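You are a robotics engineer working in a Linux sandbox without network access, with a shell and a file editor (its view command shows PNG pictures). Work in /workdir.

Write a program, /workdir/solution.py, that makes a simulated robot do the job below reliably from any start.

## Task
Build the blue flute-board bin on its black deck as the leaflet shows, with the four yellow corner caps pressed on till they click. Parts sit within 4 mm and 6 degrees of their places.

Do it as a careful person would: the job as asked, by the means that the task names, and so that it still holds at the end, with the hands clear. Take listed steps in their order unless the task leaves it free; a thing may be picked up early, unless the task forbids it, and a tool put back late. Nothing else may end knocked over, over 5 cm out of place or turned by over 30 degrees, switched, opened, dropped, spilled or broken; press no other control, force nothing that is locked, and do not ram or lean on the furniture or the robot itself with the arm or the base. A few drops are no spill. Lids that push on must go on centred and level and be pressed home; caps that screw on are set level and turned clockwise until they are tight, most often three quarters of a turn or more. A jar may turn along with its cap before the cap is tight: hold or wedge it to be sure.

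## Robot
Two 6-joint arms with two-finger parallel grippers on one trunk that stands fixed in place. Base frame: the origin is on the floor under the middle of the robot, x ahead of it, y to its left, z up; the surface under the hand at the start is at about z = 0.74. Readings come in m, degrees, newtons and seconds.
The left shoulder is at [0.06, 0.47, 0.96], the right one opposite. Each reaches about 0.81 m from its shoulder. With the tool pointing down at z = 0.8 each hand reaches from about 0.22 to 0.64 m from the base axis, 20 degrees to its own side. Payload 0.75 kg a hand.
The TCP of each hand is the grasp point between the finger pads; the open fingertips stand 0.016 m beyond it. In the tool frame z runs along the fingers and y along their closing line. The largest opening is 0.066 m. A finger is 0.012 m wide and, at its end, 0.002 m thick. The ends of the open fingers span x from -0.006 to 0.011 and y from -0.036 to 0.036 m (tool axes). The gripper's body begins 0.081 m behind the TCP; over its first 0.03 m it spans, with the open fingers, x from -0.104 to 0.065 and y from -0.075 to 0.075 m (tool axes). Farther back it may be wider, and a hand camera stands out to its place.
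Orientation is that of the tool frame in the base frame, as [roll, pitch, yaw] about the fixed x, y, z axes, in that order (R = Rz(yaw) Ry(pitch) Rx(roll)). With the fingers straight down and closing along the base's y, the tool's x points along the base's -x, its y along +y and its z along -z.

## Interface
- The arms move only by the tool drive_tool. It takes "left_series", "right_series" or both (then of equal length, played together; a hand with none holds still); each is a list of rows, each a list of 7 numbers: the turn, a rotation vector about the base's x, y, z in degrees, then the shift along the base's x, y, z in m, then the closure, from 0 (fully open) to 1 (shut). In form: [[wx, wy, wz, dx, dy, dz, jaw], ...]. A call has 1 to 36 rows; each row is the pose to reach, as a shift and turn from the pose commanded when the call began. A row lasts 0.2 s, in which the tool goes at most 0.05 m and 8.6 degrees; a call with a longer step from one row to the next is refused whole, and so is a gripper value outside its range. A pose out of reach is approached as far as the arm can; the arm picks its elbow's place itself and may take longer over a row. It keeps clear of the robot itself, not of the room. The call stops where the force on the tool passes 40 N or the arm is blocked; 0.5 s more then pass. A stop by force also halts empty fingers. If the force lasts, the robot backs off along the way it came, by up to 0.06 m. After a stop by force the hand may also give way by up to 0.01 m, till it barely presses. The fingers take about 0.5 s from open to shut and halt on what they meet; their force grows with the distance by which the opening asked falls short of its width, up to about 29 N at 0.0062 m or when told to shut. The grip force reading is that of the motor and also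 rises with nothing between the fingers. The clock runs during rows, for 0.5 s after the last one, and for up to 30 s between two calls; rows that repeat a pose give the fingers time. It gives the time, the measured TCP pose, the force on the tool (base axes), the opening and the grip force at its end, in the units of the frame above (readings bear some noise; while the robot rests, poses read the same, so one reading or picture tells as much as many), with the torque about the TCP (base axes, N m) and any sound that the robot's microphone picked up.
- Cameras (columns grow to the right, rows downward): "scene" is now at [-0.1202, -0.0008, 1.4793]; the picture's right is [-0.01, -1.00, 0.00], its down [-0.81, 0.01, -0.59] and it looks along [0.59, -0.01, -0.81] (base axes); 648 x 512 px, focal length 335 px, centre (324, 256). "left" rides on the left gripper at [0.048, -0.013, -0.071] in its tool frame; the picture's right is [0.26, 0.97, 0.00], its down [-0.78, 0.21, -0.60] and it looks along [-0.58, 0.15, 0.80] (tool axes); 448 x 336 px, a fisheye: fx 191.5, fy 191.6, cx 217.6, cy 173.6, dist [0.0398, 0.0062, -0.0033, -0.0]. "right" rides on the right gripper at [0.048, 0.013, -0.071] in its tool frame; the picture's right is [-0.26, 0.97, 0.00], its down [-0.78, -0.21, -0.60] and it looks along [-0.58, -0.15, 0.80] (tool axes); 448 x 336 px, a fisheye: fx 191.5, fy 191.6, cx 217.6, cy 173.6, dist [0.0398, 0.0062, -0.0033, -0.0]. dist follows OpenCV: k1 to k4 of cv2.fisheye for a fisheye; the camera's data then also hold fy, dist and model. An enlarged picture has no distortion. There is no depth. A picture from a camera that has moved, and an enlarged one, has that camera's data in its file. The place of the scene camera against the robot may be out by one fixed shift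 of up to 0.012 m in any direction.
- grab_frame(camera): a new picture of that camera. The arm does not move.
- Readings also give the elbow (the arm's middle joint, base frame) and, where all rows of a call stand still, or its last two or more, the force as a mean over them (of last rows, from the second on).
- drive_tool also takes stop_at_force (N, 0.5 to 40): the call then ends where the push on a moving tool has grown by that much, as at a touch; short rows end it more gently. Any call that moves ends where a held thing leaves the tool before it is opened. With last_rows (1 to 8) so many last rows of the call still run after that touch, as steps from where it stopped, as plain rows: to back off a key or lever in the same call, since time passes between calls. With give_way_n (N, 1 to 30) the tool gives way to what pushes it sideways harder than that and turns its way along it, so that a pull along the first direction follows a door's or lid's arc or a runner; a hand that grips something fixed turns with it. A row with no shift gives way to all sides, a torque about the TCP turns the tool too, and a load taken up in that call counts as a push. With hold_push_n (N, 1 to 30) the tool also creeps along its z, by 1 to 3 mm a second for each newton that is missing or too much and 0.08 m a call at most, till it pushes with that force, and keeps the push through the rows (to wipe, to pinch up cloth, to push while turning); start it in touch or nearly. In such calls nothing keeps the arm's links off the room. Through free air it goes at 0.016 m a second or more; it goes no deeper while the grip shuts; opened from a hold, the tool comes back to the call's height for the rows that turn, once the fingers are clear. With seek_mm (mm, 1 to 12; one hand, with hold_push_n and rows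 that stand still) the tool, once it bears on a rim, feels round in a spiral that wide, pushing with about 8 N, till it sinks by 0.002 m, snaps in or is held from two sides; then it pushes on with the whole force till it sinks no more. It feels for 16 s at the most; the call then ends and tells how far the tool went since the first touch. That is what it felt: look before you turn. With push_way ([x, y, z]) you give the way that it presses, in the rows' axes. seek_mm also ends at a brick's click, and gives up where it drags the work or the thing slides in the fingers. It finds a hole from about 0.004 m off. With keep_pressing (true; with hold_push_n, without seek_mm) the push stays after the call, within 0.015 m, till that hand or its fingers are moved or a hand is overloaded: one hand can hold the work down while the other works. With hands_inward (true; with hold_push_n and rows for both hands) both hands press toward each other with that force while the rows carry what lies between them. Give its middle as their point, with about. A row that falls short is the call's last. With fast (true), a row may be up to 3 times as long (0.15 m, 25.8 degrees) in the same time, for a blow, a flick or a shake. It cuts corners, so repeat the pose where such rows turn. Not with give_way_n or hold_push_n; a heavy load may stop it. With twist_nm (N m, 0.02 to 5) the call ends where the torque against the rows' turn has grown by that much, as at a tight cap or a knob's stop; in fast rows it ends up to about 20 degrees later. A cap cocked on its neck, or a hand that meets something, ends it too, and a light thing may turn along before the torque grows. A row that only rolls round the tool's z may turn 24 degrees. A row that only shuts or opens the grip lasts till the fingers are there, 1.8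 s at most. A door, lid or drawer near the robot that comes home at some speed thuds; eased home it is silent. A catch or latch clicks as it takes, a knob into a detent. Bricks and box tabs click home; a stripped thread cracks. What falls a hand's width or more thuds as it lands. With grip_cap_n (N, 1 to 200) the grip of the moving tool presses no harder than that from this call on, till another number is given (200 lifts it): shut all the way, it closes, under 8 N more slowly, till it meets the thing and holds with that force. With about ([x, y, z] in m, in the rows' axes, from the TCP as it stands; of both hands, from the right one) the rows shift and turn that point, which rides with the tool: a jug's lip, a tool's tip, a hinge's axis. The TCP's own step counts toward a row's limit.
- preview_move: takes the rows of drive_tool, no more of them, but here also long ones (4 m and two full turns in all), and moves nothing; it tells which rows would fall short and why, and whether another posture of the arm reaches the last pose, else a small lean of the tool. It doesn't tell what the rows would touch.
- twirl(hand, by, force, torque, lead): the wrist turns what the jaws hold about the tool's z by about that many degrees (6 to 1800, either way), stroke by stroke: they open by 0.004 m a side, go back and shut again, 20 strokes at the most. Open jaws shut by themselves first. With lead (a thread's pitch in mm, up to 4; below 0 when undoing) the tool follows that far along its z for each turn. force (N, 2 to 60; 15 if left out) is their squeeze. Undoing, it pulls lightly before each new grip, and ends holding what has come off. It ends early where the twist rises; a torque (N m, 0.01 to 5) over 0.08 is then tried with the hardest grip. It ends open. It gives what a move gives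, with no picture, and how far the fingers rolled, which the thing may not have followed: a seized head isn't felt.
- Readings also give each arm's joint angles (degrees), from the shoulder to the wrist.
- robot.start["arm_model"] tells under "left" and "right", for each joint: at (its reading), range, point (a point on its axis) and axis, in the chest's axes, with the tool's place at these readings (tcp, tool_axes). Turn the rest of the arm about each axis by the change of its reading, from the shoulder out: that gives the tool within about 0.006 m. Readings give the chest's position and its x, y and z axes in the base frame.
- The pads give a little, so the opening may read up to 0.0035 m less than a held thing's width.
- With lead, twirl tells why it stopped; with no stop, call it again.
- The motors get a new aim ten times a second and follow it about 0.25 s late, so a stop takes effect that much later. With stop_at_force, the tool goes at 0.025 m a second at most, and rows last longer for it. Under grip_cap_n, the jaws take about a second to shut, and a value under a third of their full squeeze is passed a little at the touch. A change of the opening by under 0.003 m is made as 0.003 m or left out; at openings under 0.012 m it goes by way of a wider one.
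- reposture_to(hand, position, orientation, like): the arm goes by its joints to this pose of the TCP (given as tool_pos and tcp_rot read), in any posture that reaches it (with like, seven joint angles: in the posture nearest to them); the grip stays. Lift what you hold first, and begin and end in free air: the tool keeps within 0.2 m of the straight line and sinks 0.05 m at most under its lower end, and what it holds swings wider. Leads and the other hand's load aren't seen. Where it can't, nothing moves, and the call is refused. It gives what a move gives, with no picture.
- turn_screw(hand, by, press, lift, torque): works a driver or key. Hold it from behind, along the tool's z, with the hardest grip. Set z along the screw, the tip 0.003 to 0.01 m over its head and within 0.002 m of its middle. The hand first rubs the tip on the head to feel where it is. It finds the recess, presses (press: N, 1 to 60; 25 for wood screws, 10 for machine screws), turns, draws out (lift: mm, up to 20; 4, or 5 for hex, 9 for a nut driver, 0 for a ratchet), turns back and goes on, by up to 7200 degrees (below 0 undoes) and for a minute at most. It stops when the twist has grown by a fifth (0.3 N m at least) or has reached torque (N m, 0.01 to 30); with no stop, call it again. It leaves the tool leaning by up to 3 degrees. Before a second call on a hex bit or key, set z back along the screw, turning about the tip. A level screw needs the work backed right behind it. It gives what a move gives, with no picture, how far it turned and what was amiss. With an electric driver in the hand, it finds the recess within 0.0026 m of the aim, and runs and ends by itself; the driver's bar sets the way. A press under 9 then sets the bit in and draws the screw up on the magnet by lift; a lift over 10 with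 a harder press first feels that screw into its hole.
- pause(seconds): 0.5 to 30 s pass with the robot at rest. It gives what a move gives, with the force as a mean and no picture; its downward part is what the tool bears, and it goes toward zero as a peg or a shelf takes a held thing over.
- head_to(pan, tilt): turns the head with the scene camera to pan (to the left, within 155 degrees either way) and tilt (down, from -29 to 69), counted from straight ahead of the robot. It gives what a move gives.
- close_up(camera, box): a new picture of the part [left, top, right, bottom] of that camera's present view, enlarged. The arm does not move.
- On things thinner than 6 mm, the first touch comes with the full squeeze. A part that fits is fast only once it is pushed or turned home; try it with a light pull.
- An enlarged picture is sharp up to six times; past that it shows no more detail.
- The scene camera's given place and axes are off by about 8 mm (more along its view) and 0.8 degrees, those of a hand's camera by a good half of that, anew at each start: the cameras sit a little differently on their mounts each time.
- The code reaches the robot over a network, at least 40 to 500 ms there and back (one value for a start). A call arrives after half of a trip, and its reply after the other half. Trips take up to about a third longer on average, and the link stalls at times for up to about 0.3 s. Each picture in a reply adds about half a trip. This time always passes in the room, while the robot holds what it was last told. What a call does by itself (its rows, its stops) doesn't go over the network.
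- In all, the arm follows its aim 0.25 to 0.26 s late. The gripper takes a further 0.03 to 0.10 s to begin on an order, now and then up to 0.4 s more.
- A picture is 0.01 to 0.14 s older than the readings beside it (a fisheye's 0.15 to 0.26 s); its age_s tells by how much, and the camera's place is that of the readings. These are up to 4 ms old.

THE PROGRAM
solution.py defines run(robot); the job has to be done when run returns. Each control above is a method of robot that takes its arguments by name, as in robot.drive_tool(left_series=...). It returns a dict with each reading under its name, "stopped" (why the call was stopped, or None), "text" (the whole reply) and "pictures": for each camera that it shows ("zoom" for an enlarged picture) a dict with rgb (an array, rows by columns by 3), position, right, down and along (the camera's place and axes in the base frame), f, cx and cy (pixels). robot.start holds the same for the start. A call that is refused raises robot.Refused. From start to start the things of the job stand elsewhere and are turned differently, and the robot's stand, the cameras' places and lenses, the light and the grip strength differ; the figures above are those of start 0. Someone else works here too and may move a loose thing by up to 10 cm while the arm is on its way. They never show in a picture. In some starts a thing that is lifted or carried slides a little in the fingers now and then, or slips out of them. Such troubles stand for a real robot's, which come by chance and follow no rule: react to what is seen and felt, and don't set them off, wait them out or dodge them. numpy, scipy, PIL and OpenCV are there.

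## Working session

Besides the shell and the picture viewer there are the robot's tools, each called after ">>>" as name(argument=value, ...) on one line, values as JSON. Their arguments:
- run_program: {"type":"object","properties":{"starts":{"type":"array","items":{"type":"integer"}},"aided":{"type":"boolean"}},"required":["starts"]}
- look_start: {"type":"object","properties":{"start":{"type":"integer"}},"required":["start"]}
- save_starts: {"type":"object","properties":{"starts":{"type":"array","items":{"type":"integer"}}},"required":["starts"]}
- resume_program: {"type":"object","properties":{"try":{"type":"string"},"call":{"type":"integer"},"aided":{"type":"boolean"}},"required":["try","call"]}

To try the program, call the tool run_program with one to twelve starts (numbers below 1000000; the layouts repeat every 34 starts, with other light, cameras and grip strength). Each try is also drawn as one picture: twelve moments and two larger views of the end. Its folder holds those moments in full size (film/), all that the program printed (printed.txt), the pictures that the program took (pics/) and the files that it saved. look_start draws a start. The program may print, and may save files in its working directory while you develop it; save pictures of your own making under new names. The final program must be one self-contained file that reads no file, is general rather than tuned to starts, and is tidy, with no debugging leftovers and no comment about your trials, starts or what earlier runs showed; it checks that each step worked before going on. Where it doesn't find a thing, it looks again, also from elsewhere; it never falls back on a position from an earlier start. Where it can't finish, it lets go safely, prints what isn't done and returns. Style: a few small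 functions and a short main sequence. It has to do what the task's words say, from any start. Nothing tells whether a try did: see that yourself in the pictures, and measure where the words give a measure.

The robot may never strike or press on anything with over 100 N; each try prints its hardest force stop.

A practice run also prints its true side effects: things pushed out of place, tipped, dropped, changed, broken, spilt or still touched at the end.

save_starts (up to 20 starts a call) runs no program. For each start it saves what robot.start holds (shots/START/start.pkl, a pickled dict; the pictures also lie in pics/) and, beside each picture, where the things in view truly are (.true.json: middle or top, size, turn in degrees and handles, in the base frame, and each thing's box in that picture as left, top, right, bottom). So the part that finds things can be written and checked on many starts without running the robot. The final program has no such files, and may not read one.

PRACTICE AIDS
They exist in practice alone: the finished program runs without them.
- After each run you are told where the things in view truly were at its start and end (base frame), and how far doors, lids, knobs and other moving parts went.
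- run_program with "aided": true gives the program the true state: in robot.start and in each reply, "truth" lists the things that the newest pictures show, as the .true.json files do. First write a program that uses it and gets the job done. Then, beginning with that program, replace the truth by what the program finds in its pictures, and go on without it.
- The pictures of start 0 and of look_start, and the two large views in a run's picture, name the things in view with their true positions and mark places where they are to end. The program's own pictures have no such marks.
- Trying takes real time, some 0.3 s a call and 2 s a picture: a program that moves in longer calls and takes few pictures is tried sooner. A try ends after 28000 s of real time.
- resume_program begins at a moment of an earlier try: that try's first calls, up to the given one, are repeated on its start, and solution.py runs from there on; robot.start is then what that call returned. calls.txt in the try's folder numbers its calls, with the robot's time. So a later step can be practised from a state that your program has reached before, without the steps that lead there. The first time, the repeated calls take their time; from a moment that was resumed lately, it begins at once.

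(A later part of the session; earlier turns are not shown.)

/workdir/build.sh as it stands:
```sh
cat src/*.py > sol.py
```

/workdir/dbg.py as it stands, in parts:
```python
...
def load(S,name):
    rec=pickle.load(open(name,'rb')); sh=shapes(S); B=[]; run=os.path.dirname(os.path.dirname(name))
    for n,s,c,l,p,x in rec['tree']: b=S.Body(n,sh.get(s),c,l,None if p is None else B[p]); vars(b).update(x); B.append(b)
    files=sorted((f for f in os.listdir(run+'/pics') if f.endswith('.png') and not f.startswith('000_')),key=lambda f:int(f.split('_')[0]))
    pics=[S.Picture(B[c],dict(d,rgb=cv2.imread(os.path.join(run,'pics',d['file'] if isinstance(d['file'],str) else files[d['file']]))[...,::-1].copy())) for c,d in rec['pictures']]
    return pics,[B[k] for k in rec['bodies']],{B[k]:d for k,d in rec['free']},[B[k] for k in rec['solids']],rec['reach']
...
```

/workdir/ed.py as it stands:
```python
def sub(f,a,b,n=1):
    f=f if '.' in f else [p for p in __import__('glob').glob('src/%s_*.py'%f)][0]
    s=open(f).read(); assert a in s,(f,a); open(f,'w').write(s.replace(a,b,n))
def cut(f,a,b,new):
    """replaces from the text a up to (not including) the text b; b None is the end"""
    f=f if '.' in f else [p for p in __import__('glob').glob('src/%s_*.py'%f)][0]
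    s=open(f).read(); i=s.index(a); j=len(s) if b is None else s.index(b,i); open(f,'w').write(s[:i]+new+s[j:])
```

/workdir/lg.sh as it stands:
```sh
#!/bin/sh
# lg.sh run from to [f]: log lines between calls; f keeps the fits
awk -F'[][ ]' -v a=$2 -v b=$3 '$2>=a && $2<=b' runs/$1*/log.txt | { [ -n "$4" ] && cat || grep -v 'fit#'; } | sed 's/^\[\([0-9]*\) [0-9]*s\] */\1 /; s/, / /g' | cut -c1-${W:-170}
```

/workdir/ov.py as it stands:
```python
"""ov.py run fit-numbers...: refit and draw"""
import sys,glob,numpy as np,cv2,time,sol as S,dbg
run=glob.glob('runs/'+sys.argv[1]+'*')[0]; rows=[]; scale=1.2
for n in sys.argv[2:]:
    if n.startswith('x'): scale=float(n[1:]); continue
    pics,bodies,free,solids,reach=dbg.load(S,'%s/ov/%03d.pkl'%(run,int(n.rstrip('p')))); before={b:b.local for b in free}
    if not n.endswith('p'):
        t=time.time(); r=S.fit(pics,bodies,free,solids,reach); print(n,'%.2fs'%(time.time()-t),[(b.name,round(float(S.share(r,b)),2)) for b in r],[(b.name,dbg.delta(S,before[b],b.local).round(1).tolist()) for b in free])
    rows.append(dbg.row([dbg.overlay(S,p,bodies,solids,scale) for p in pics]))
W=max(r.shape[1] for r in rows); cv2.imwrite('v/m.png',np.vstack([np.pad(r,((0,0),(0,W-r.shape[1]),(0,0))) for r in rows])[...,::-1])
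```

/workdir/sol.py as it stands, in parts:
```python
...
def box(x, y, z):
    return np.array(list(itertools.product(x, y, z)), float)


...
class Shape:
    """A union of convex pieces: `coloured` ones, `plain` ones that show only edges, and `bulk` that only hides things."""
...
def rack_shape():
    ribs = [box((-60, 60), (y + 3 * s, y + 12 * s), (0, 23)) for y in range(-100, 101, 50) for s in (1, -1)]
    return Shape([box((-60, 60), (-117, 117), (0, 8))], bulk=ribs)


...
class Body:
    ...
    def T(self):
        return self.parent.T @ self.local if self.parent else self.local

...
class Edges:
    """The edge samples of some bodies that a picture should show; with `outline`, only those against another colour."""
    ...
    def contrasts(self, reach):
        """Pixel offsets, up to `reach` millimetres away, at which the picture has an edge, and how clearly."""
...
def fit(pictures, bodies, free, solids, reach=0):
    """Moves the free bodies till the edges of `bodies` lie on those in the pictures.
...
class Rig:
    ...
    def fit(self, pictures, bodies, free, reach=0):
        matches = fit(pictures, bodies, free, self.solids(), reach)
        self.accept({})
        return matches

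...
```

```bash
cd /workdir && W=230 ./lg.sh 028_start5 395 560 | grep -v 'offset'; echo; W=230 ./lg.sh 028_start0 600 790 | grep -v offset
```

```text
420 press 10 sank 2.8 F [-1.5 -7.8 11.5] opening 18.8
428 seated [-0.2 -0.6 0.1 -0.0 0.1 0.4]
430 SURVEY
433 TAKE left long wall (665,402,-80) lean 10 head -80 tilt -6 cost 2.2
454 INSERT long wall (0,-70,180) joints [-40 38 82 7 55 -59]
477 press 10 sank 4.3 F [1.3 -1.0 7.1] opening 2.9
485 seated [-0.5 0.5 -0.8 -0.0 0.0 -0.0]
487 SURVEY
490 DIFFERS ['long wall(705,400,-81) e[2.0 1.0 1.0] a1 tilt7' 'short wall(507,367,-81) e[1.0 0.0 1.0] a1 tilt6' 'short wall(606,383,-81) e[-1.0 1.0 1.0] a0 tilt7']
490 TAKE left long wall (720,413,-79) lean 30 head -79 tilt -18 cost 6.6
511 INSERT long wall (0,70,180) joints [-55 58 51 32 63 -84]
539 press 10 sank 4.2 F [5.1 -6.4 12.4] opening 2.9
547 seated [-0.0 -0.0 0.5 0.0 0.3 -0.3]
549 SURVEY
552 DIFFERS ['short wall(572,365,-71) e[9.0 -3.0 0.0] a-1 tilt5' 'short wall(623,370,-71) e[-2.0 -0.0 -0.0] a-0 tilt6']
552 TAKE left short wall (592,371,-71) lean 10 head -71 tilt 0 cost 0.0

603 press 10 sank 3.6 F [6.9 -6.7 14.9] opening 2.9
611 seated [0.2 -0.4 0.0 0.1 0.1 -0.1]
613 SURVEY
616 TAKE left short wall (461,414,-103) lean 30 head 77 tilt 0 cost 2.6
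641 INSERT short wall (100,0,-90) joints [-67 58 51 30 56 -75]
690 press 10 sank 0.2 F [2.2 -9.5 14.4] opening 2.9
695 press 15 sank 0.2 F [3.8 -12.4 17.2] opening 2.9
703 seated [-0.1 0.6 0.2 0.1 0.2 -0.1]
705 SURVEY
708 TAKE left divider (412,426,-103) lean 10 head 77 tilt 0 cost 0.6
727 TROUBLE the divider is not between the fingers
731 SURVEY
734 TAKE left divider (412,425,-103) lean 10 head 77 tilt 0 cost 0.6
753 TROUBLE the divider is not between the fingers
757 SURVEY
760 DIFFERS ['short wall(409,422,-104) e[4.0 -0.0 -1.0] a0 tilt7']
760 TAKE left divider (413,426,-103) lean 10 head 77 tilt 0 cost 0.6
767 TROUBLE the divider is not where it was
```

```bash
cd /workdir && W=260 ./lg.sh 028_start5 430 455 f; W=260 ./lg.sh 028_start5 487 512 f;  W=260 ./lg.sh 028_start0 705 770 f; ls runs/028_start5; cat runs/028_start5/printed.txt | head
```

```text
430 SURVEY
433 fit#136 1.2s ra=0.80 di=0.79 wa=0.87 wa=0.83 wa=0.88 wa=0.82 de=0.88 st=0.70 po=0.91 po=0.90 po=0.79 po=0.63 ca=0.70 ca=0.72 ca=0.72 ca=0.67 ch=0.95 ch=0.94 | stand[-0.5 -3.1 -0.0 0.0 -0.0 0.2]
433 TAKE left long wall (665,402,-80) lean 10 head -80 tilt -6 cost 2.2
437 fit#137 0.2s ra=0.67 di=0.68 wa=0.28 wa=0.30 wa=0.21 wa=0.51 de=0.66 st=0.00 po=0.00 po=0.44 po=0.51 po=0.00 ca=0.00 ca=0.00 ca=0.00 ca=0.00 ch=0.52 ch=0.00 | hand[-3.6 6.2 -1.5 -0.5 0.3 -1.0]
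437 fit#138 0.2s ra=0.68 di=0.73 wa=0.31 wa=0.32 wa=0.18 wa=0.50 de=0.66 st=0.00 po=0.00 po=0.40 po=0.51 po=0.00 ca=0.00 ca=0.00 ca=0.00 ca=0.00 ch=0.52 ch=0.00 | 
440 fit#139 0.6s wa=0.86 ra=0.75 di=0.88 wa=0.86 wa=0.90 wa=0.94 po=0.88 | hand[-0.7 -2.3 1.6 -0.0 0.4 -0.4] wall[0.6 0.3 0.0 0.1 -0.8 -1.0] wall[0.7 0.2 0.2 0.3 -0.7 -1.0] wall[0.2 -0.5 -0.1 1.4 0.1 -0.4]
444 fit#140 0.7s wa=0.84 ra=0.68 di=0.86 wa=0.85 wa=0.87 wa=0.77 po=0.91 | 
448 fit#141 0.4s wa=0.80 ra=0.61 di=0.84 wa=0.83 wa=0.81 wa=0.91 po=0.93 | 
454 fit#142 0.1s wa=0.89 | hand[-0.5 -0.7 -0.6 -0.2 0.2 -0.0]
454 INSERT long wall (0,-70,180) joints [-40 38 82 7 55 -59]
487 SURVEY
490 fit#151 1.3s ra=0.54 di=0.53 wa=0.72 wa=0.69 wa=0.73 wa=0.77 de=0.82 st=0.70 po=0.94 po=0.89 po=0.70 po=0.64 ca=0.69 ca=0.68 ca=0.75 ca=0.65 ch=0.95 ch=0.94 | rack[0.5 5.6 -0.0 0.0 -0.0 0.8] divider[0.2 -1.8 -0.2 1.4 0.1 -0.1] wall[0.0 0.7 0.1 -0.6 0.3 0.3
490 DIFFERS ['long wall(705,400,-81) e[2.0 1.0 1.0] a1 tilt7' 'short wall(507,367,-81) e[1.0 0.0 1.0] a1 tilt6' 'short wall(606,383,-81) e[-1.0 1.0 1.0] a0 tilt7']
490 TAKE left long wall (720,413,-79) lean 30 head -79 tilt -18 cost 6.6
494 fit#152 0.2s ra=0.45 di=0.00 wa=0.42 wa=0.33 wa=0.00 wa=0.25 de=0.56 st=0.00 po=0.00 po=0.79 po=0.00 po=0.62 ca=0.52 ca=0.00 ca=0.18 ca=0.22 ch=0.09 ch=0.15 | hand[-1.8 6.5 -0.1 0.6 1.6 -0.1]
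494 fit#153 0.2s ra=0.45 di=0.00 wa=0.42 wa=0.33 wa=0.00 wa=0.26 de=0.56 st=0.00 po=0.00 po=0.79 po=0.00 po=0.64 ca=0.52 ca=0.00 ca=0.24 ca=0.22 ch=0.09 ch=0.15 | 
497 fit#154 0.3s wa=0.54 ra=0.70 di=0.90 wa=0.82 wa=0.58 | hand[1.1 -2.5 1.3 -0.0 -0.4 -0.6] wall[0.5 -1.0 -0.1 0.8 0.0 -1.1] rack[0.2 -2.0 0.0 -0.0 -0.0 -0.1] divider[0.0 -1.0 -0.1 1.0 -0.0 0.1] wall[0.1 1.1 0.1 -0.6 -0.3 -0.3] wall[0.1 0.8 0.1 -0.5 -0.1 0.0]
497 fit#155 0.3s wa=0.72 ra=0.69 di=0.88 wa=0.56 wa=0.74 | hand[2.1 -6.2 4.3 0.6 -1.0 -0.6] wall[1.5 -2.4 -0.1 0.7 -0.1 -1.3] rack[0.2 -5.0 -0.0 0.0 -0.0 -0.1] wall[1.2 1.1 -0.0 -0.1 -0.4 -0.7] wall[1.4 0.5 0.1 0.2 -0.3 -0.3]
501 fit#156 0.3s wa=0.72 ra=0.70 di=0.89 wa=0.81 wa=0.74 | rack[-0.1 1.3 0.0 -0.0 -0.0 -0.0] wall[-0.8 1.2 0.2 -0.8 -0.1 0.2]
505 fit#157 0.2s wa=0.78 ra=0.68 di=0.90 wa=0.81 wa=0.72 | 
511 fit#158 0.2s wa=0.95 | hand[-1.0 -1.0 -1.5 -1.4 0.5 0.1] grip[0.3 0.2 0.5 0.3 1.9 -0.2]
511 INSERT long wall (0,70,180) joints [-55 58 51 32 63 -84]
705 SURVEY
708 fit#209 1.0s ra=0.81 di=0.69 wa=0.53 wa=0.90 wa=0.90 wa=0.82 de=0.85 st=0.70 po=0.91 po=0.66 po=0.62 po=0.93 ca=0.52 ca=0.74 ca=0.65 ca=0.58 ch=0.62 ch=0.93 | 
708 TAKE left divider (412,426,-103) lean 10 head 77 tilt 0 cost 0.6
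712 fit#210 0.1s ra=0.81 di=0.40 wa=0.00 wa=0.00 wa=0.00 wa=0.00 de=0.00 st=0.00 po=0.00 po=0.00 po=0.00 po=0.00 ca=0.00 ca=0.00 ca=0.00 ca=0.00 ch=0.00 ch=0.00 | hand[8.7 27.7 5.4 0.8 3.5 1.7]
712 fit#211 0.1s ra=0.83 di=0.49 wa=0.00 wa=0.00 wa=0.00 wa=0.00 de=0.00 st=0.00 po=0.00 po=0.00 po=0.00 po=0.00 ca=0.00 ca=0.00 ca=0.00 ca=0.00 ch=0.00 ch=0.00 | hand[-1.0 7.9 -4.8 3.1 0.2 -0.2]
715 fit#212 0.2s di=0.48 ra=0.73 | hand[-0.5 -7.3 -1.8 0.9 0.3 -0.3]
715 fit#213 0.2s di=0.51 ra=0.72 | hand[-1.3 -9.7 8.7 -0.4 0.9 -0.1]
715 fit#214 0.2s di=0.52 ra=0.68 | hand[3.4 -10.1 9.0 -0.5 -0.3 -0.3] divider[-0.9 0.3 -0.0 -0.1 -0.0 0.1] rack[0.7 -0.2 -0.0 0.0 -0.0 -0.0]
719 fit#215 0.2s di=0.59 ra=0.65 | hand[0.5 -1.3 0.2 0.4 0.0 -0.5]
719 fit#216 0.2s di=0.50 ra=0.59 | hand[1.8 -6.9 0.5 2.2 -0.5 -1.2] divider[-0.7 -3.5 -0.0 0.3 0.2 -0.0] rack[-0.1 4.0 -0.0 -0.0 -0.0 0.1]
719 fit#217 0.2s di=0.34 ra=0.66 | hand[-0.6 -7.4 8.2 -2.3 0.8 1.0] divider[-3.0 0.3 0.0 -0.2 -0.4 -1.3]
724 fit#218 0.1s di=0.46 ra=0.70 | hand[1.0 -2.3 0.1 0.2 -0.8 0.2]
724 fit#219 0.2s di=0.41 ra=0.64 | hand[-0.9 -1.6 3.2 -0.4 0.8 0.3] divider[-4.4 -0.1 0.0 -0.1 -0.1 -0.6]
724 fit#220 0.2s di=0.34 ra=0.65 | hand[-2.5 -2.5 6.1 -0.3 -0.9 0.3] rack[-4.9 0.1 0.0 0.0 -0.0 0.3]
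727 TROUBLE the divider is not between the fingers
731 SURVEY
734 fit#221 0.9s ra=0.82 di=0.67 wa=0.60 wa=0.88 wa=0.86 wa=0.79 de=0.79 st=0.70 po=0.91 po=0.66 po=0.62 po=0.95 ca=0.53 ca=0.73 ca=0.69 ca=0.61 ch=0.61 ch=0.93 | 
734 TAKE left divider (412,425,-103) lean 10 head 77 tilt 0 cost 0.6
738 fit#222 0.2s ra=0.77 di=0.31 wa=0.00 wa=0.00 wa=0.00 wa=0.00 de=0.00 st=0.00 po=0.00 po=0.00 po=0.00 po=0.00 ca=0.00 ca=0.00 ca=0.00 ca=0.00 ch=0.00 ch=0.00 | hand[1.5 -1.2 9.3 -2.6 0.0 1.0]
738 fit#223 0.2s ra=0.72 di=0.27 wa=0.00 wa=0.00 wa=0.00 wa=0.00 de=0.00 st=0.00 po=0.00 po=0.00 po=0.00 po=0.00 ca=0.00 ca=0.00 ca=0.00 ca=0.00 ch=0.00 ch=0.00 | hand[-0.4 3.4 -2.1 -3.0 0.2 -0.3]
741 fit#224 0.2s di=0.46 ra=0.70 | hand[-0.0 -1.2 0.4 0.1 0.2 -0.0]
741 fit#225 0.2s di=0.52 ra=0.68 | hand[2.5 -9.5 1.3 2.1 -0.8 0.2]
741 fit#226 0.2s di=0.51 ra=0.68 | hand[5.3 -8.8 2.1 2.6 -1.9 0.2]
745 fit#227 0.2s di=0.54 ra=0.69 | hand[-0.8 -4.4 0.2 0.5 -0.0 -0.1]
745 fit#228 0.2s di=0.51 ra=0.69 | hand[1.5 -9.2 1.0 0.4 -1.1 -0.3]
745 fit#229 0.2s di=0.51 ra=0.70 | hand[1.3 -9.2 0.7 0.6 -0.8 -0.4] divider[-0.9 0.3 -0.0 0.1 0.1 -0.1]
751 fit#230 0.1s di=0.45 ra=0.72 | hand[0.2 -2.3 0.5 0.4 -0.2 -0.1]
751 fit#231 0.2s di=0.50 ra=0.72 | hand[1.9 -2.2 1.4 1.1 -1.3 0.3]
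751 fit#232 0.2s di=0.55 ra=0.72 | hand[2.1 -10.5 2.4 1.5 -1.3 -0.1]
753 TROUBLE the divider is not between the fingers
757 SURVEY
760 fit#233 0.9s ra=0.80 di=0.23 wa=0.69 wa=0.90 wa=0.84 wa=0.81 de=0.71 st=0.70 po=0.91 po=0.66 po=0.62 po=0.93 ca=0.49 ca=0.74 ca=0.67 ca=0.59 ch=0.60 ch=0.93 | 
760 DIFFERS ['short wall(409,422,-104) e[4.0 -0.0 -1.0] a0 tilt7']
760 TAKE left divider (413,426,-103) lean 10 head 77 tilt 0 cost 0.6
764 fit#234 0.1s ra=0.68 di=0.22 wa=0.00 wa=0.00 wa=0.00 wa=0.00 de=0.00 st=0.00 po=0.00 po=0.00 po=0.00 po=0.00 ca=0.00 ca=0.00 ca=0.00 ca=0.00 ch=0.00 ch=0.00 | hand[0.0 8.0 -3.0 -1.2 0.4 0.3]
764 fit#235 0.1s ra=0.71 di=0.23 wa=0.00 wa=0.00 wa=0.00 wa=0.00 de=0.00 st=0.00 po=0.00 po=0.00 po=0.00 po=0.00 ca=0.00 ca=0.00 ca=0.00 ca=0.00 ch=0.00 ch=0.00 | hand[-0.7 -0.0 -0.3 -0.0 0.2 -0.0]
767 fit#236 0.2s di=0.21 ra=0.76 | 
767 fit#237 0.2s di=0.21 ra=0.74 | hand[-0.9 -0.5 -0.7 -0.1 0.5 0.4] divider[-3.9 0.4 0.1 -0.3 -0.2 -1.7]
767 fit#238 0.2s di=0.39 ra=0.69 | hand[0.3 -3.9 -12.8 0.4 -0.5 0.0] divider[0.9 -9.3 -0.0 0.4 0.1 -0.1]
767 TROUBLE the divider is not where it was
calls.txt
film
film.png
log.txt
ov
pics
printed.txt
solution.py
state_1004.pkl
state_1062.pkl
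state_1090.pkl
state_110.pkl
state_1113.pkl
state_1142.pkl
state_1204.pkl
state_177.pkl
state_206.pkl
state_273.pkl
state_336.pkl
state_366.pkl
state_430.pkl
state_487.pkl
state_549.pkl
state_612.pkl
state_675.pkl
state_752.pkl
state_8.pkl
state_816.pkl
state_887.pkl
state_946.pkl
Trouble: the post does not enter its seat
Trouble: the long wall is not between the fingers
The bin is built.
```

```bash
cd /workdir && python3 ov.py 028_start0 210 212 215 218 x1.1 && sed -n 706,730p runs/028_start0/calls.txt | cut -c1-200
```

```text
210 0.13s [('rack', 0.81), ('divider', 0.4), ('short wall', 0.0), ('short wall', 0.0), ('long wall', 0.0), ('long wall', 0.0), ('deck', 0.0), ('stand', 0.0), ('post', 0.0), ('post', 0.0), ('post', 0.0), ('post', 0.0), ('cap', 0.0), ('cap', 0.0), ('cap', 0.0), ('cap', 0.0), ('channel', 0.0), ('channel', 0.0)] [('left hand', [8.7, 27.7, 5.4, 0.8, 3.5, 1.7])]
212 0.19s [('divider', 0.48), ('rack', 0.73)] [('left hand', [-0.5, -7.3, -1.8, 0.9, 0.3, -0.3]), ('grip', [0.0, 0.0, -0.0, 0.0, -0.0, 0.0]), ('divider', [0.1, 0.0, 0.0, -0.2, -0.1, 0.1]), ('rack', [0.0, -0.2, -0.0, 0.0, -0.0, -0.0])]
215 0.18s [('divider', 0.59), ('rack', 0.65)] [('left hand', [0.5, -1.3, 0.2, 0.4, 0.0, -0.5]), ('grip', [0.0, 0.0, -0.0, 0.0, -0.0, 0.0]), ('divider', [0.0, -0.0, 0.0, -0.0, 0.0, 0.2]), ('rack', [0.4, 0.0, -0.0, -0.0, -0.0, -0.2])]
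218 0.12s [('divider', 0.46), ('rack', 0.7)] [('left hand', [1.0, -2.3, 0.1, 0.2, -0.8, 0.2]), ('grip', [0.0, 0.0, -0.0, 0.0, -0.0, 0.0]), ('divider', [-0.1, -0.0, 0.0, 0.0, 0.0, -0.2]), ('rack', [-0.4, 0.1, -0.0, 0.0, -0.0, 0.3])]
706 675.7 s close_up
707 675.8 s close_up
708 675.9 s close_up
709 680.1 s drive_tool
710 684.1 s drive_tool
711 685.0 s drive_tool
712 685.1 s grab_frame
713 685.5 s grab_frame
714 685.6 s close_up
715 685.7 s close_up
716 687.7 s drive_tool
717 687.8 s grab_frame
718 687.9 s close_up
719 688.0 s close_up
720 689.8 s drive_tool
721 690.8 s drive_tool
722 690.8 s grab_frame
723 691.0 s close_up
724 691.0 s close_up
725 692.5 s drive_tool
726 693.5 s drive_tool
727 694.7 s drive_tool
728 695.9 s drive_tool
729 696.9 s drive_tool
730 698.1 s drive_tool
```

View /workdir/v/m.png

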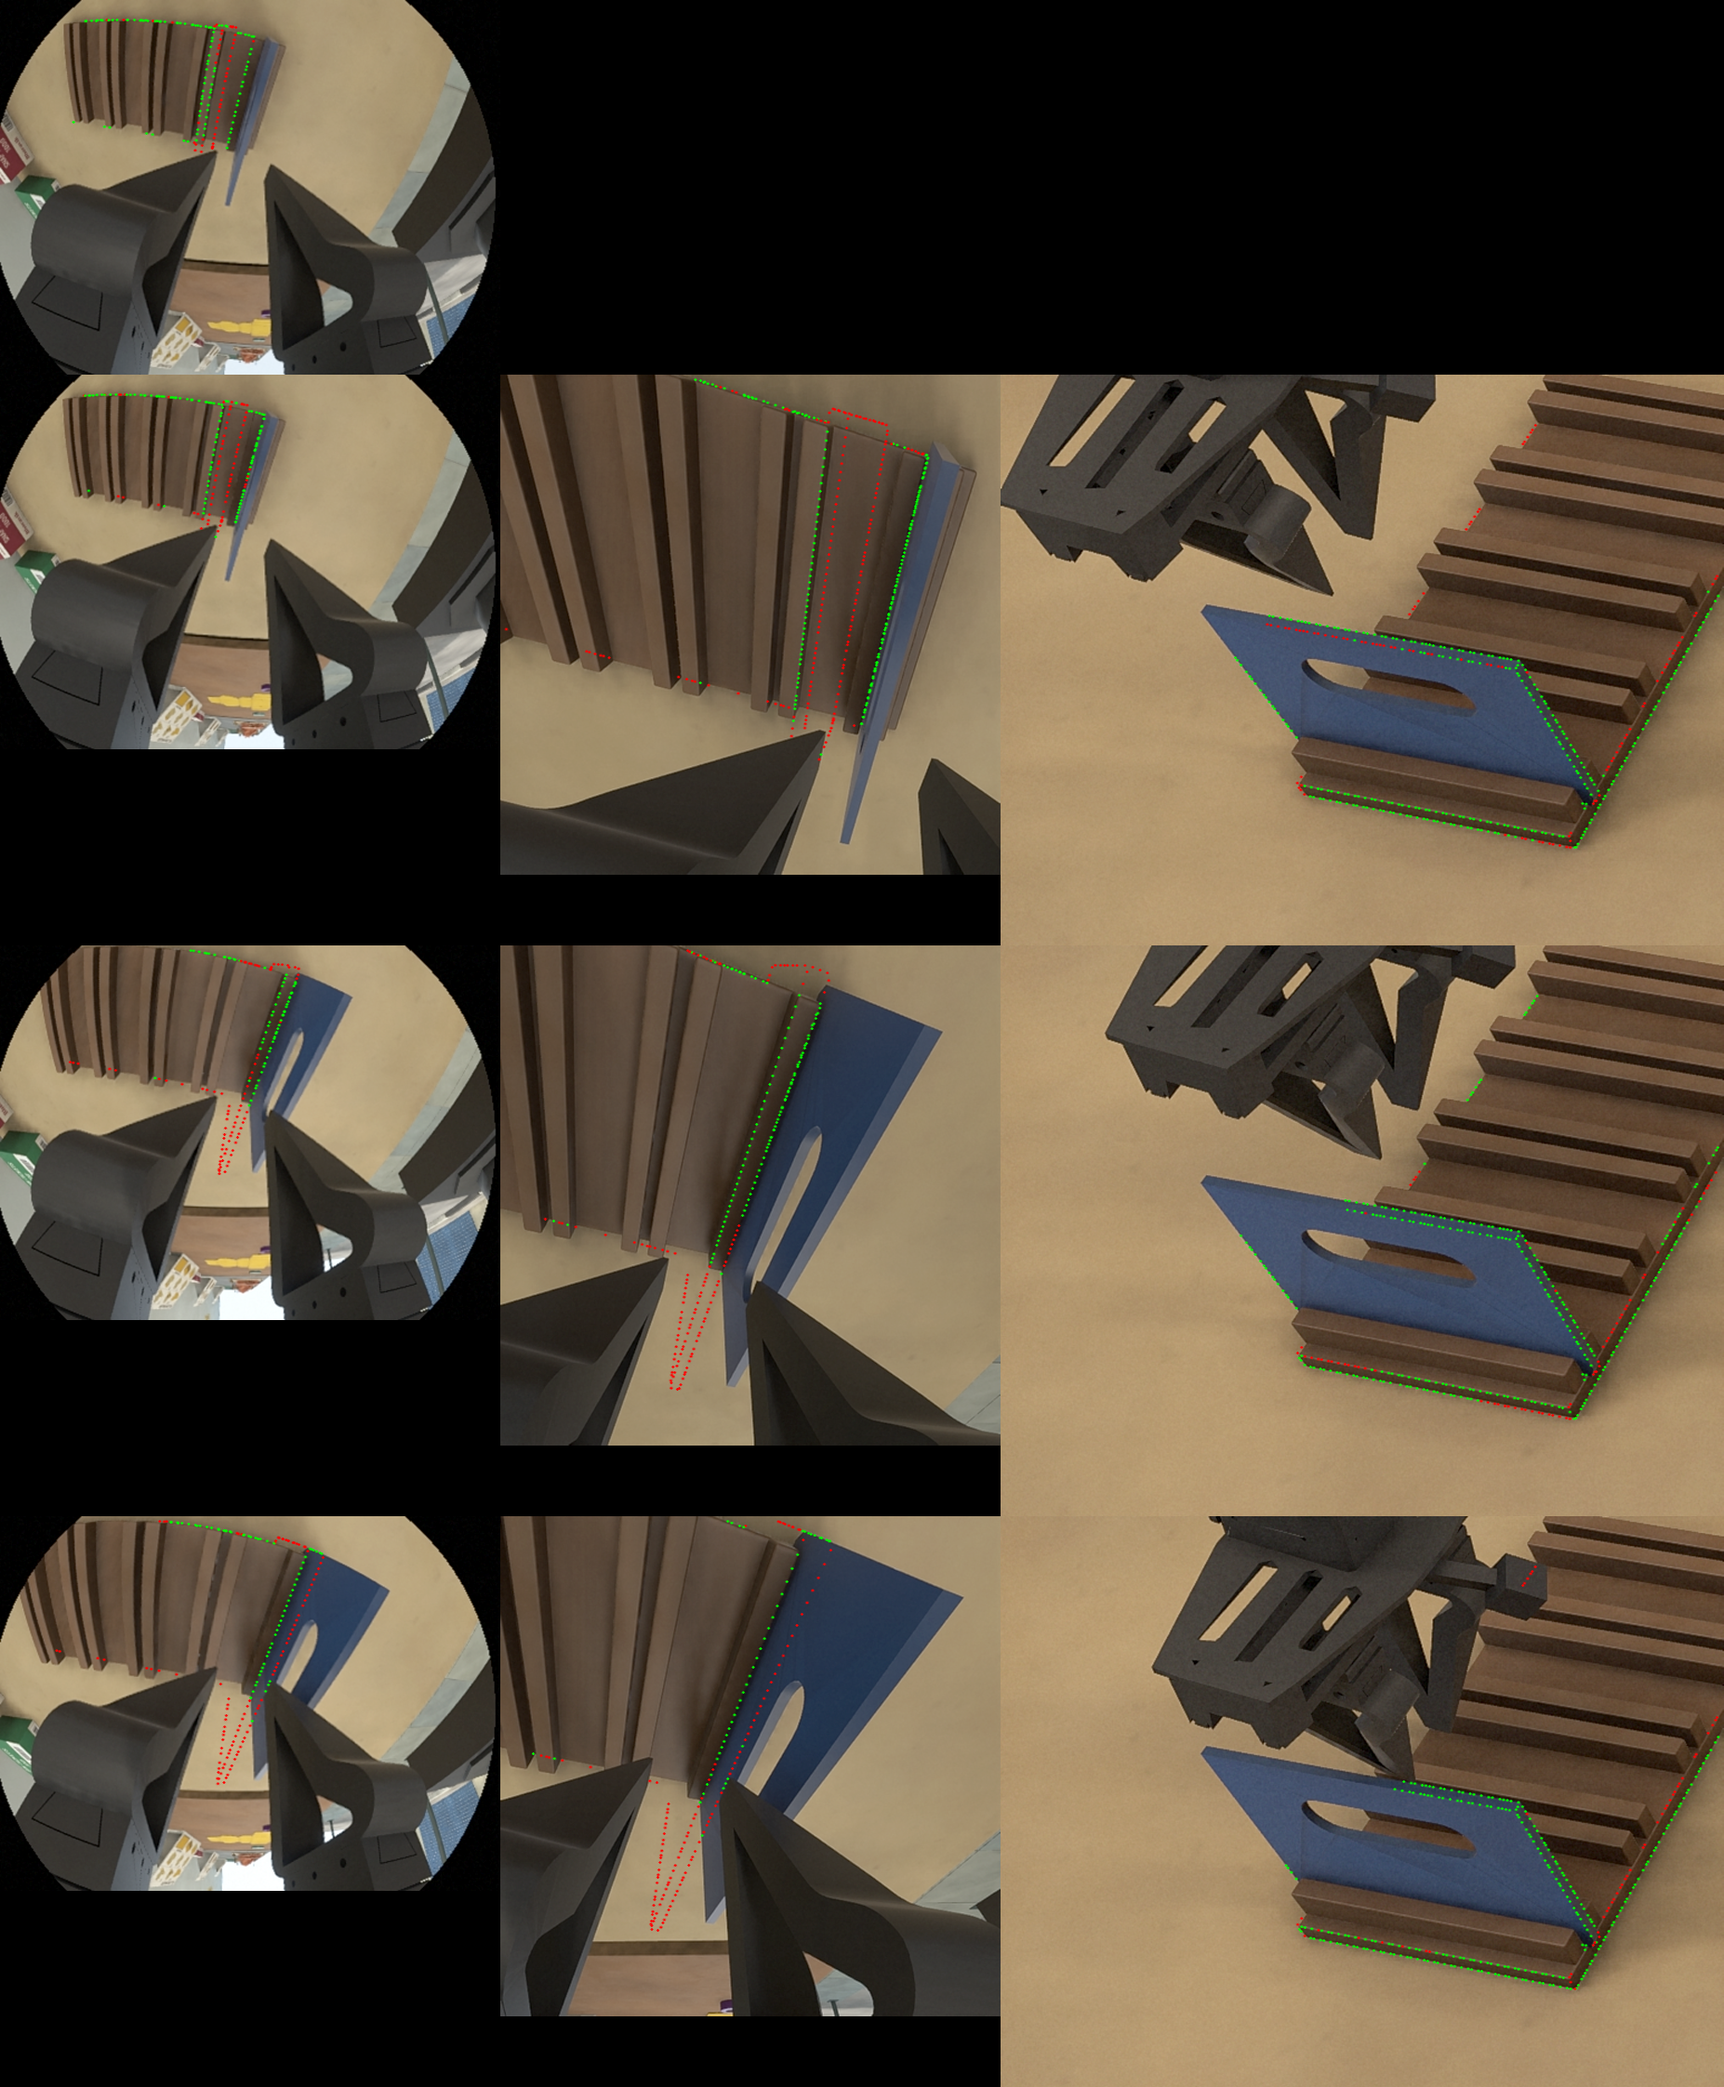

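```bash
cd /workdir && cat bench.py dimfit.py; python3 - <<'E'
from ed import *
sub('a',"return Shape([box((-60, 60), (-117, 117), (0, 8))], bulk=ribs)","return Shape([box((-60, 60), (-117, 117), (0, 8)), *ribs])")
E
sh build.sh; python3 ov.py 028_start0 210p 210 212 x1.1
```

```text
"""bench.py: how often recorded close looks come back to the best known answer from a shaken start"""
import os
os.environ['OMP_NUM_THREADS']=os.environ['OPENBLAS_NUM_THREADS']='1'
import dbg,sol as S,numpy as np,pickle,glob,time,sys,cv2
from multiprocessing import Pool
from collections import defaultdict
cv2.setNumThreads(1)
def cases():
    out=defaultdict(list)
    for run in open('v/bench_runs.txt').read().split():
        for f in sorted(glob.glob(f'runs/{run}/ov/*.pkl')):
            r=pickle.load(open(f,'rb')); T=r['tree']; b=T[r['bodies'][0]]
            if len(r['pictures'])==3 and T[r['free'][0][0]][0].endswith('hand') and r['free'][0][1][0]==3:
                held=b[4] is not None and T[b[4]][0]=='grip'
                out[b[0].split()[-1]+('-seat' if held and len(r['bodies'])>1 else '-held' if held else '-pick')].append(f)
    return [(k,f) for k,v in sorted(out.items()) for f in v[::max(1,len(v)//6)][:6]]
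def measure(bodies,free):
    hand=list(free)[0]; b=bodies[0]; base=bodies[1] if len(bodies)>1 and b.parent is not None and b.parent.name=='grip' else hand
    return S.apply(S.inv(base.T)@b.T,b.shape.corners[::3])
def one(c):
    kind,f=c; pics,bodies,free,solids,reach=dbg.load(S,f); rf='v/ref/'+f.replace('/','_'); ref=pickle.load(open(rf,'rb')) if os.path.exists(rf) else (-1,None,None)
    hand,grip=list(free)[:2]; free[grip]=S.HELD_DOUBT; rng=np.random.default_rng(1); res=[]; t=time.time()
    if ref[0]<0: S.fit(pics,bodies,free,solids,6); ref=(0,measure(bodies,free),[b.local for b in free])
    base=ref[2]
    for k in range(6):
        for b,l in zip(free,base): b.local=l
        a=[0,.5,1,1,1.5,1.5][k]; hand.local=hand.local@S.pose(a*rng.normal(0,2,3),a*rng.normal(0,.6,3)); grip.local=grip.local@S.pose(a*rng.normal(0,2.5,3)*[1,0,1],a*rng.normal(0,2.5,3)*[0,1,0])
        if k>=4 and bodies[0].parent is grip: grip.local=base[1]@bodies[0].local@S.shift([5,-5][k-4]*(bodies[0].name not in ('cap','post')))@S.inv(bodies[0].local)
        m=S.fit(pics,bodies,free,solids,int(os.environ.get('REACH',0))); score=sum(v[0] for v in m.values())-0.5*sum(v[1] for v in m.values()); res.append(measure(bodies,free))
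        if score>ref[0]+8 or ref[0]==0: ref=(max(score,1),res[-1],[b.local for b in free])
    pickle.dump(ref,open(rf,'wb'))
    return kind,[abs(r-ref[1]).max() for r in res],(time.time()-t)/6,f
if __name__=='__main__':
    os.makedirs('v/ref',exist_ok=True); R=Pool(2).map(one,cases(),1); by=defaultdict(list)
    for k,e,t,f in R: by[k]+=e
    print(' '.join('%s %d/%d'%(k,sum(np.array(e)>1.5),len(e)) for k,e in by.items()))
    E=np.array([r[1] for r in R]); print('bad by shake',(E>1.5).sum(0),'median %.2f'%np.median(E),'time %.2f'%np.mean([r[2] for r in R]))
    if len(sys.argv)>1: [print(k,f,np.round(e,1)) for k,e,t,f in R if sum(np.array(e)>1.5)>=1]
from vis0 import *
def dimfit(pics,Ts,Tbs,pieces,fixed,ws=(6,5,4,3,3,2,2,2),others=None,tie=False):
    "every distinct |coordinate| is a parameter"
    def key(ax,v): return (0 if tie and ax<2 else ax,round(abs(v)*1e3,2))
    keys=sorted({key(ax,v) for P in pieces for ax in range(3) for v in P[:,ax]}); val={k:k[1] for k in keys}
    for w in ws:
        cur=[np.array([[np.sign(v)*val[key(ax,v)]*MM for ax,v in enumerate(p)] for p in P]) for P in pieces]
        sh=Shape(cur); N=6*len(pics)+len(keys); H=np.zeros((N,N)); g=np.zeros(N); qs=[]
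        for c,(pic,Tc,Tb) in enumerate(zip(pics,Ts,Tbs)):
            i=visible(pic,Tc,sh,Tb,others[c] if others else ()); m,n,wt=measure(pic,Tc,sh,Tb,i,w); P=sh.p[i]
            f=lambda T,P:((pic.px(app(inv(T)@Tb,P))-m)*n).sum(1)
            r=f(Tc,P); J=np.zeros((len(i),N))
            for k,e in enumerate(np.eye(6)): J[:,6*c+k]=(f(nudge(Tc,e*.01),P)-r)/.01
            for ax in range(3):
                d=(f(Tc,P+np.eye(3)[ax]*1e-5)-r)/.01*np.sign(P[:,ax])
                for k,K in enumerate(keys):
                    if K[0]==key(ax,0)[0]: J[:,6*len(pics)+k]+=d*(abs(abs(P[:,ax])*1e3-val[K])<1e-4)
            W=wt/(1+(r/(w/4))**2); H+=J.T@(J*W[:,None]); g+=J.T@(W*r); qs.append(round((wt*(abs(r)<.5)).mean(),2))
        pr=np.r_[np.full(6*len(pics),.1),[1e8 if k in fixed else 2 for k in keys]]
        x=-np.linalg.solve(H+np.diag(pr),g); C=np.sqrt(np.diag(inv(H+np.diag(pr))))
        for c in range(len(pics)): Ts[c]=nudge(Ts[c],x[6*c:6*c+6])
        for k,K in enumerate(keys): val[K]+=x[6*len(pics)+k]
    print(qs); print('  '.join('%s%g->%.2f(%.2f)'%('xyz'[K[0]],K[1],val[K],C[6*len(pics)+k]) for k,K in enumerate(keys)))
    return sh
210 0.15s [('rack', 0.87), ('divider', 0.24), ('short wall', 0.0), ('short wall', 0.0), ('long wall', 0.0), ('long wall', 0.0), ('deck', 0.0), ('stand', 0.0), ('post', 0.0), ('post', 0.0), ('post', 0.0), ('post', 0.0), ('cap', 0.0), ('cap', 0.0), ('cap', 0.0), ('cap', 0.0), ('channel', 0.0), ('channel', 0.0)] [('left hand', [8.1, 1.4, -6.6, 2.0, 3.1, 1.5])]
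212 0.39s [('divider', 0.55), ('rack', 0.51)] [('left hand', [2.4, -0.3, 2.4, 3.4, -0.6, -0.6]), ('grip', [0.0, 0.0, -0.0, 0.0, -0.0, 0.0]), ('divider', [0.2, -0.1, 0.1, -0.0, -0.1, -0.2]), ('rack', [-0.1, -0.3, -0.1, -0.2, -0.0, 0.2])]
```

View /workdir/v/m.png

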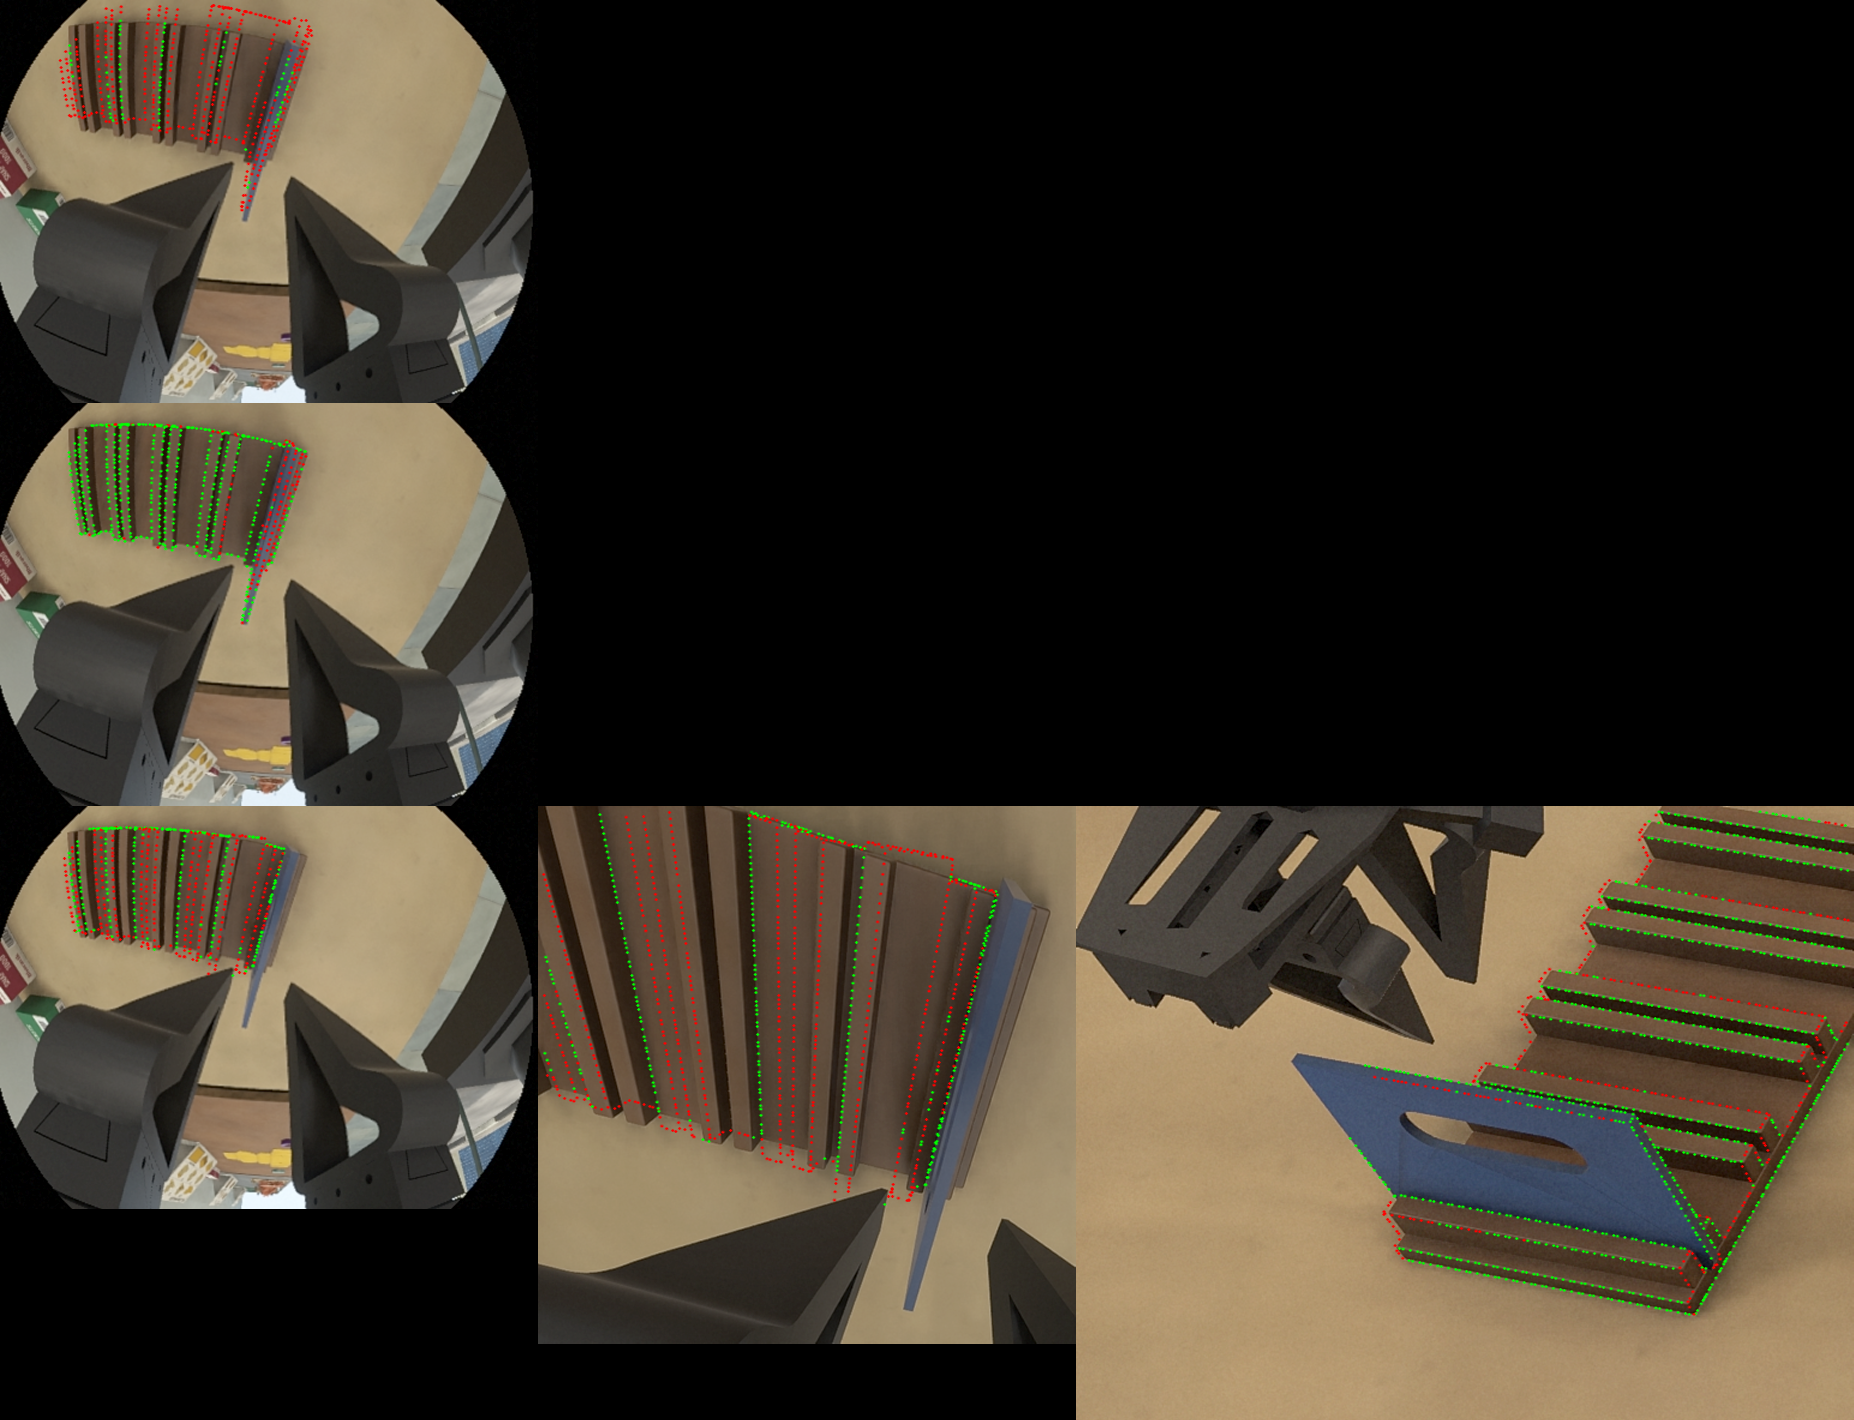

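```bash
cd /workdir && cat > rackfit.py <<'E'
import os
os.environ['OMP_NUM_THREADS']=os.environ['OPENBLAS_NUM_THREADS']='1'
import dbg,sol as S,numpy as np,pickle,glob,cv2
from sol import *
from multiprocessing import Pool
cv2.setNumThreads(1)
def make(p):
    L,W,H,a,b,h,Lr=p
    return Shape([box((-L,L),(-W,W),(0,H)),*[box((-Lr,Lr),(y+a*s,y+b*s),(0,h)) for y in range(-100,101,50) for s in (1,-1)]])
fs=[]
for run in ('028_start1','028_start5','028_start0'):
    c=[]
    for f in sorted(glob.glob(f'runs/{run}/ov/*.pkl')):
        r=pickle.load(open(f,'rb')); T=r['tree']
        if len(r['pictures'])==3 and T[r['free'][0][0]][0].endswith('hand') and r['reach']==0 and any(T[b][0]=='rack' for b in r['bodies']) and not (run[-1]=='0' and int(f[-7:-4])>208): c.append(f)
    fs+=c[:4]
D=[dbg.load(S,f) for f in fs]
for d in D: S.fit(*d[:4],0)
base=[[b.local for b in d[2]] for d in D]
def score(p):
    sh=make(p); tot=0;n=0
    for d,bs in zip(D,base):
        pics,bodies,free,solids,_=d
        for b,l in zip(free,bs): b.local=l
        rack=[b for b in bodies if b.name=='rack'][0]; rack.shape=sh
        S.fit(pics,bodies,free,solids,0)
        for pic in pics:
            e=Edges(pic,[rack],solids)
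            if len(e.owner): f,s=e.contrasts(2); tot+=((s>0.1)/(1+(f/0.7)**2)).max(1).sum(); n+=len(f)
    return tot/n
p=np.array([60,117,8,3,12,23,60.])
with Pool(2) as P:
    best=score(p); print(len(fs),best)
    for step in (1,0.5,0.25):
        for k in range(7):
            for _ in range(3):
                c=[p+s*step*(np.eye(7)[k]+(k==0)*np.eye(7)[6]) for s in (1,-1)]; r=P.map(score,c)
                if max(r)<=best: break
                best,p=max(r),c[int(np.argmax(r))]
        print(step,p,best,flush=True)
E
timeout 570 python3 rackfit.py
```

```text
12 0.630894203169876
1 [ 60. 117.   8.   3.  12.  22.  60.] 0.6376407610669329
0.5 [ 59.5 117.    7.    3.   11.5  22.   59.5] 0.708005603453346
0.25 [ 59.75 117.     6.75   3.    11.5   21.75  59.75] 0.7111656301461399
```

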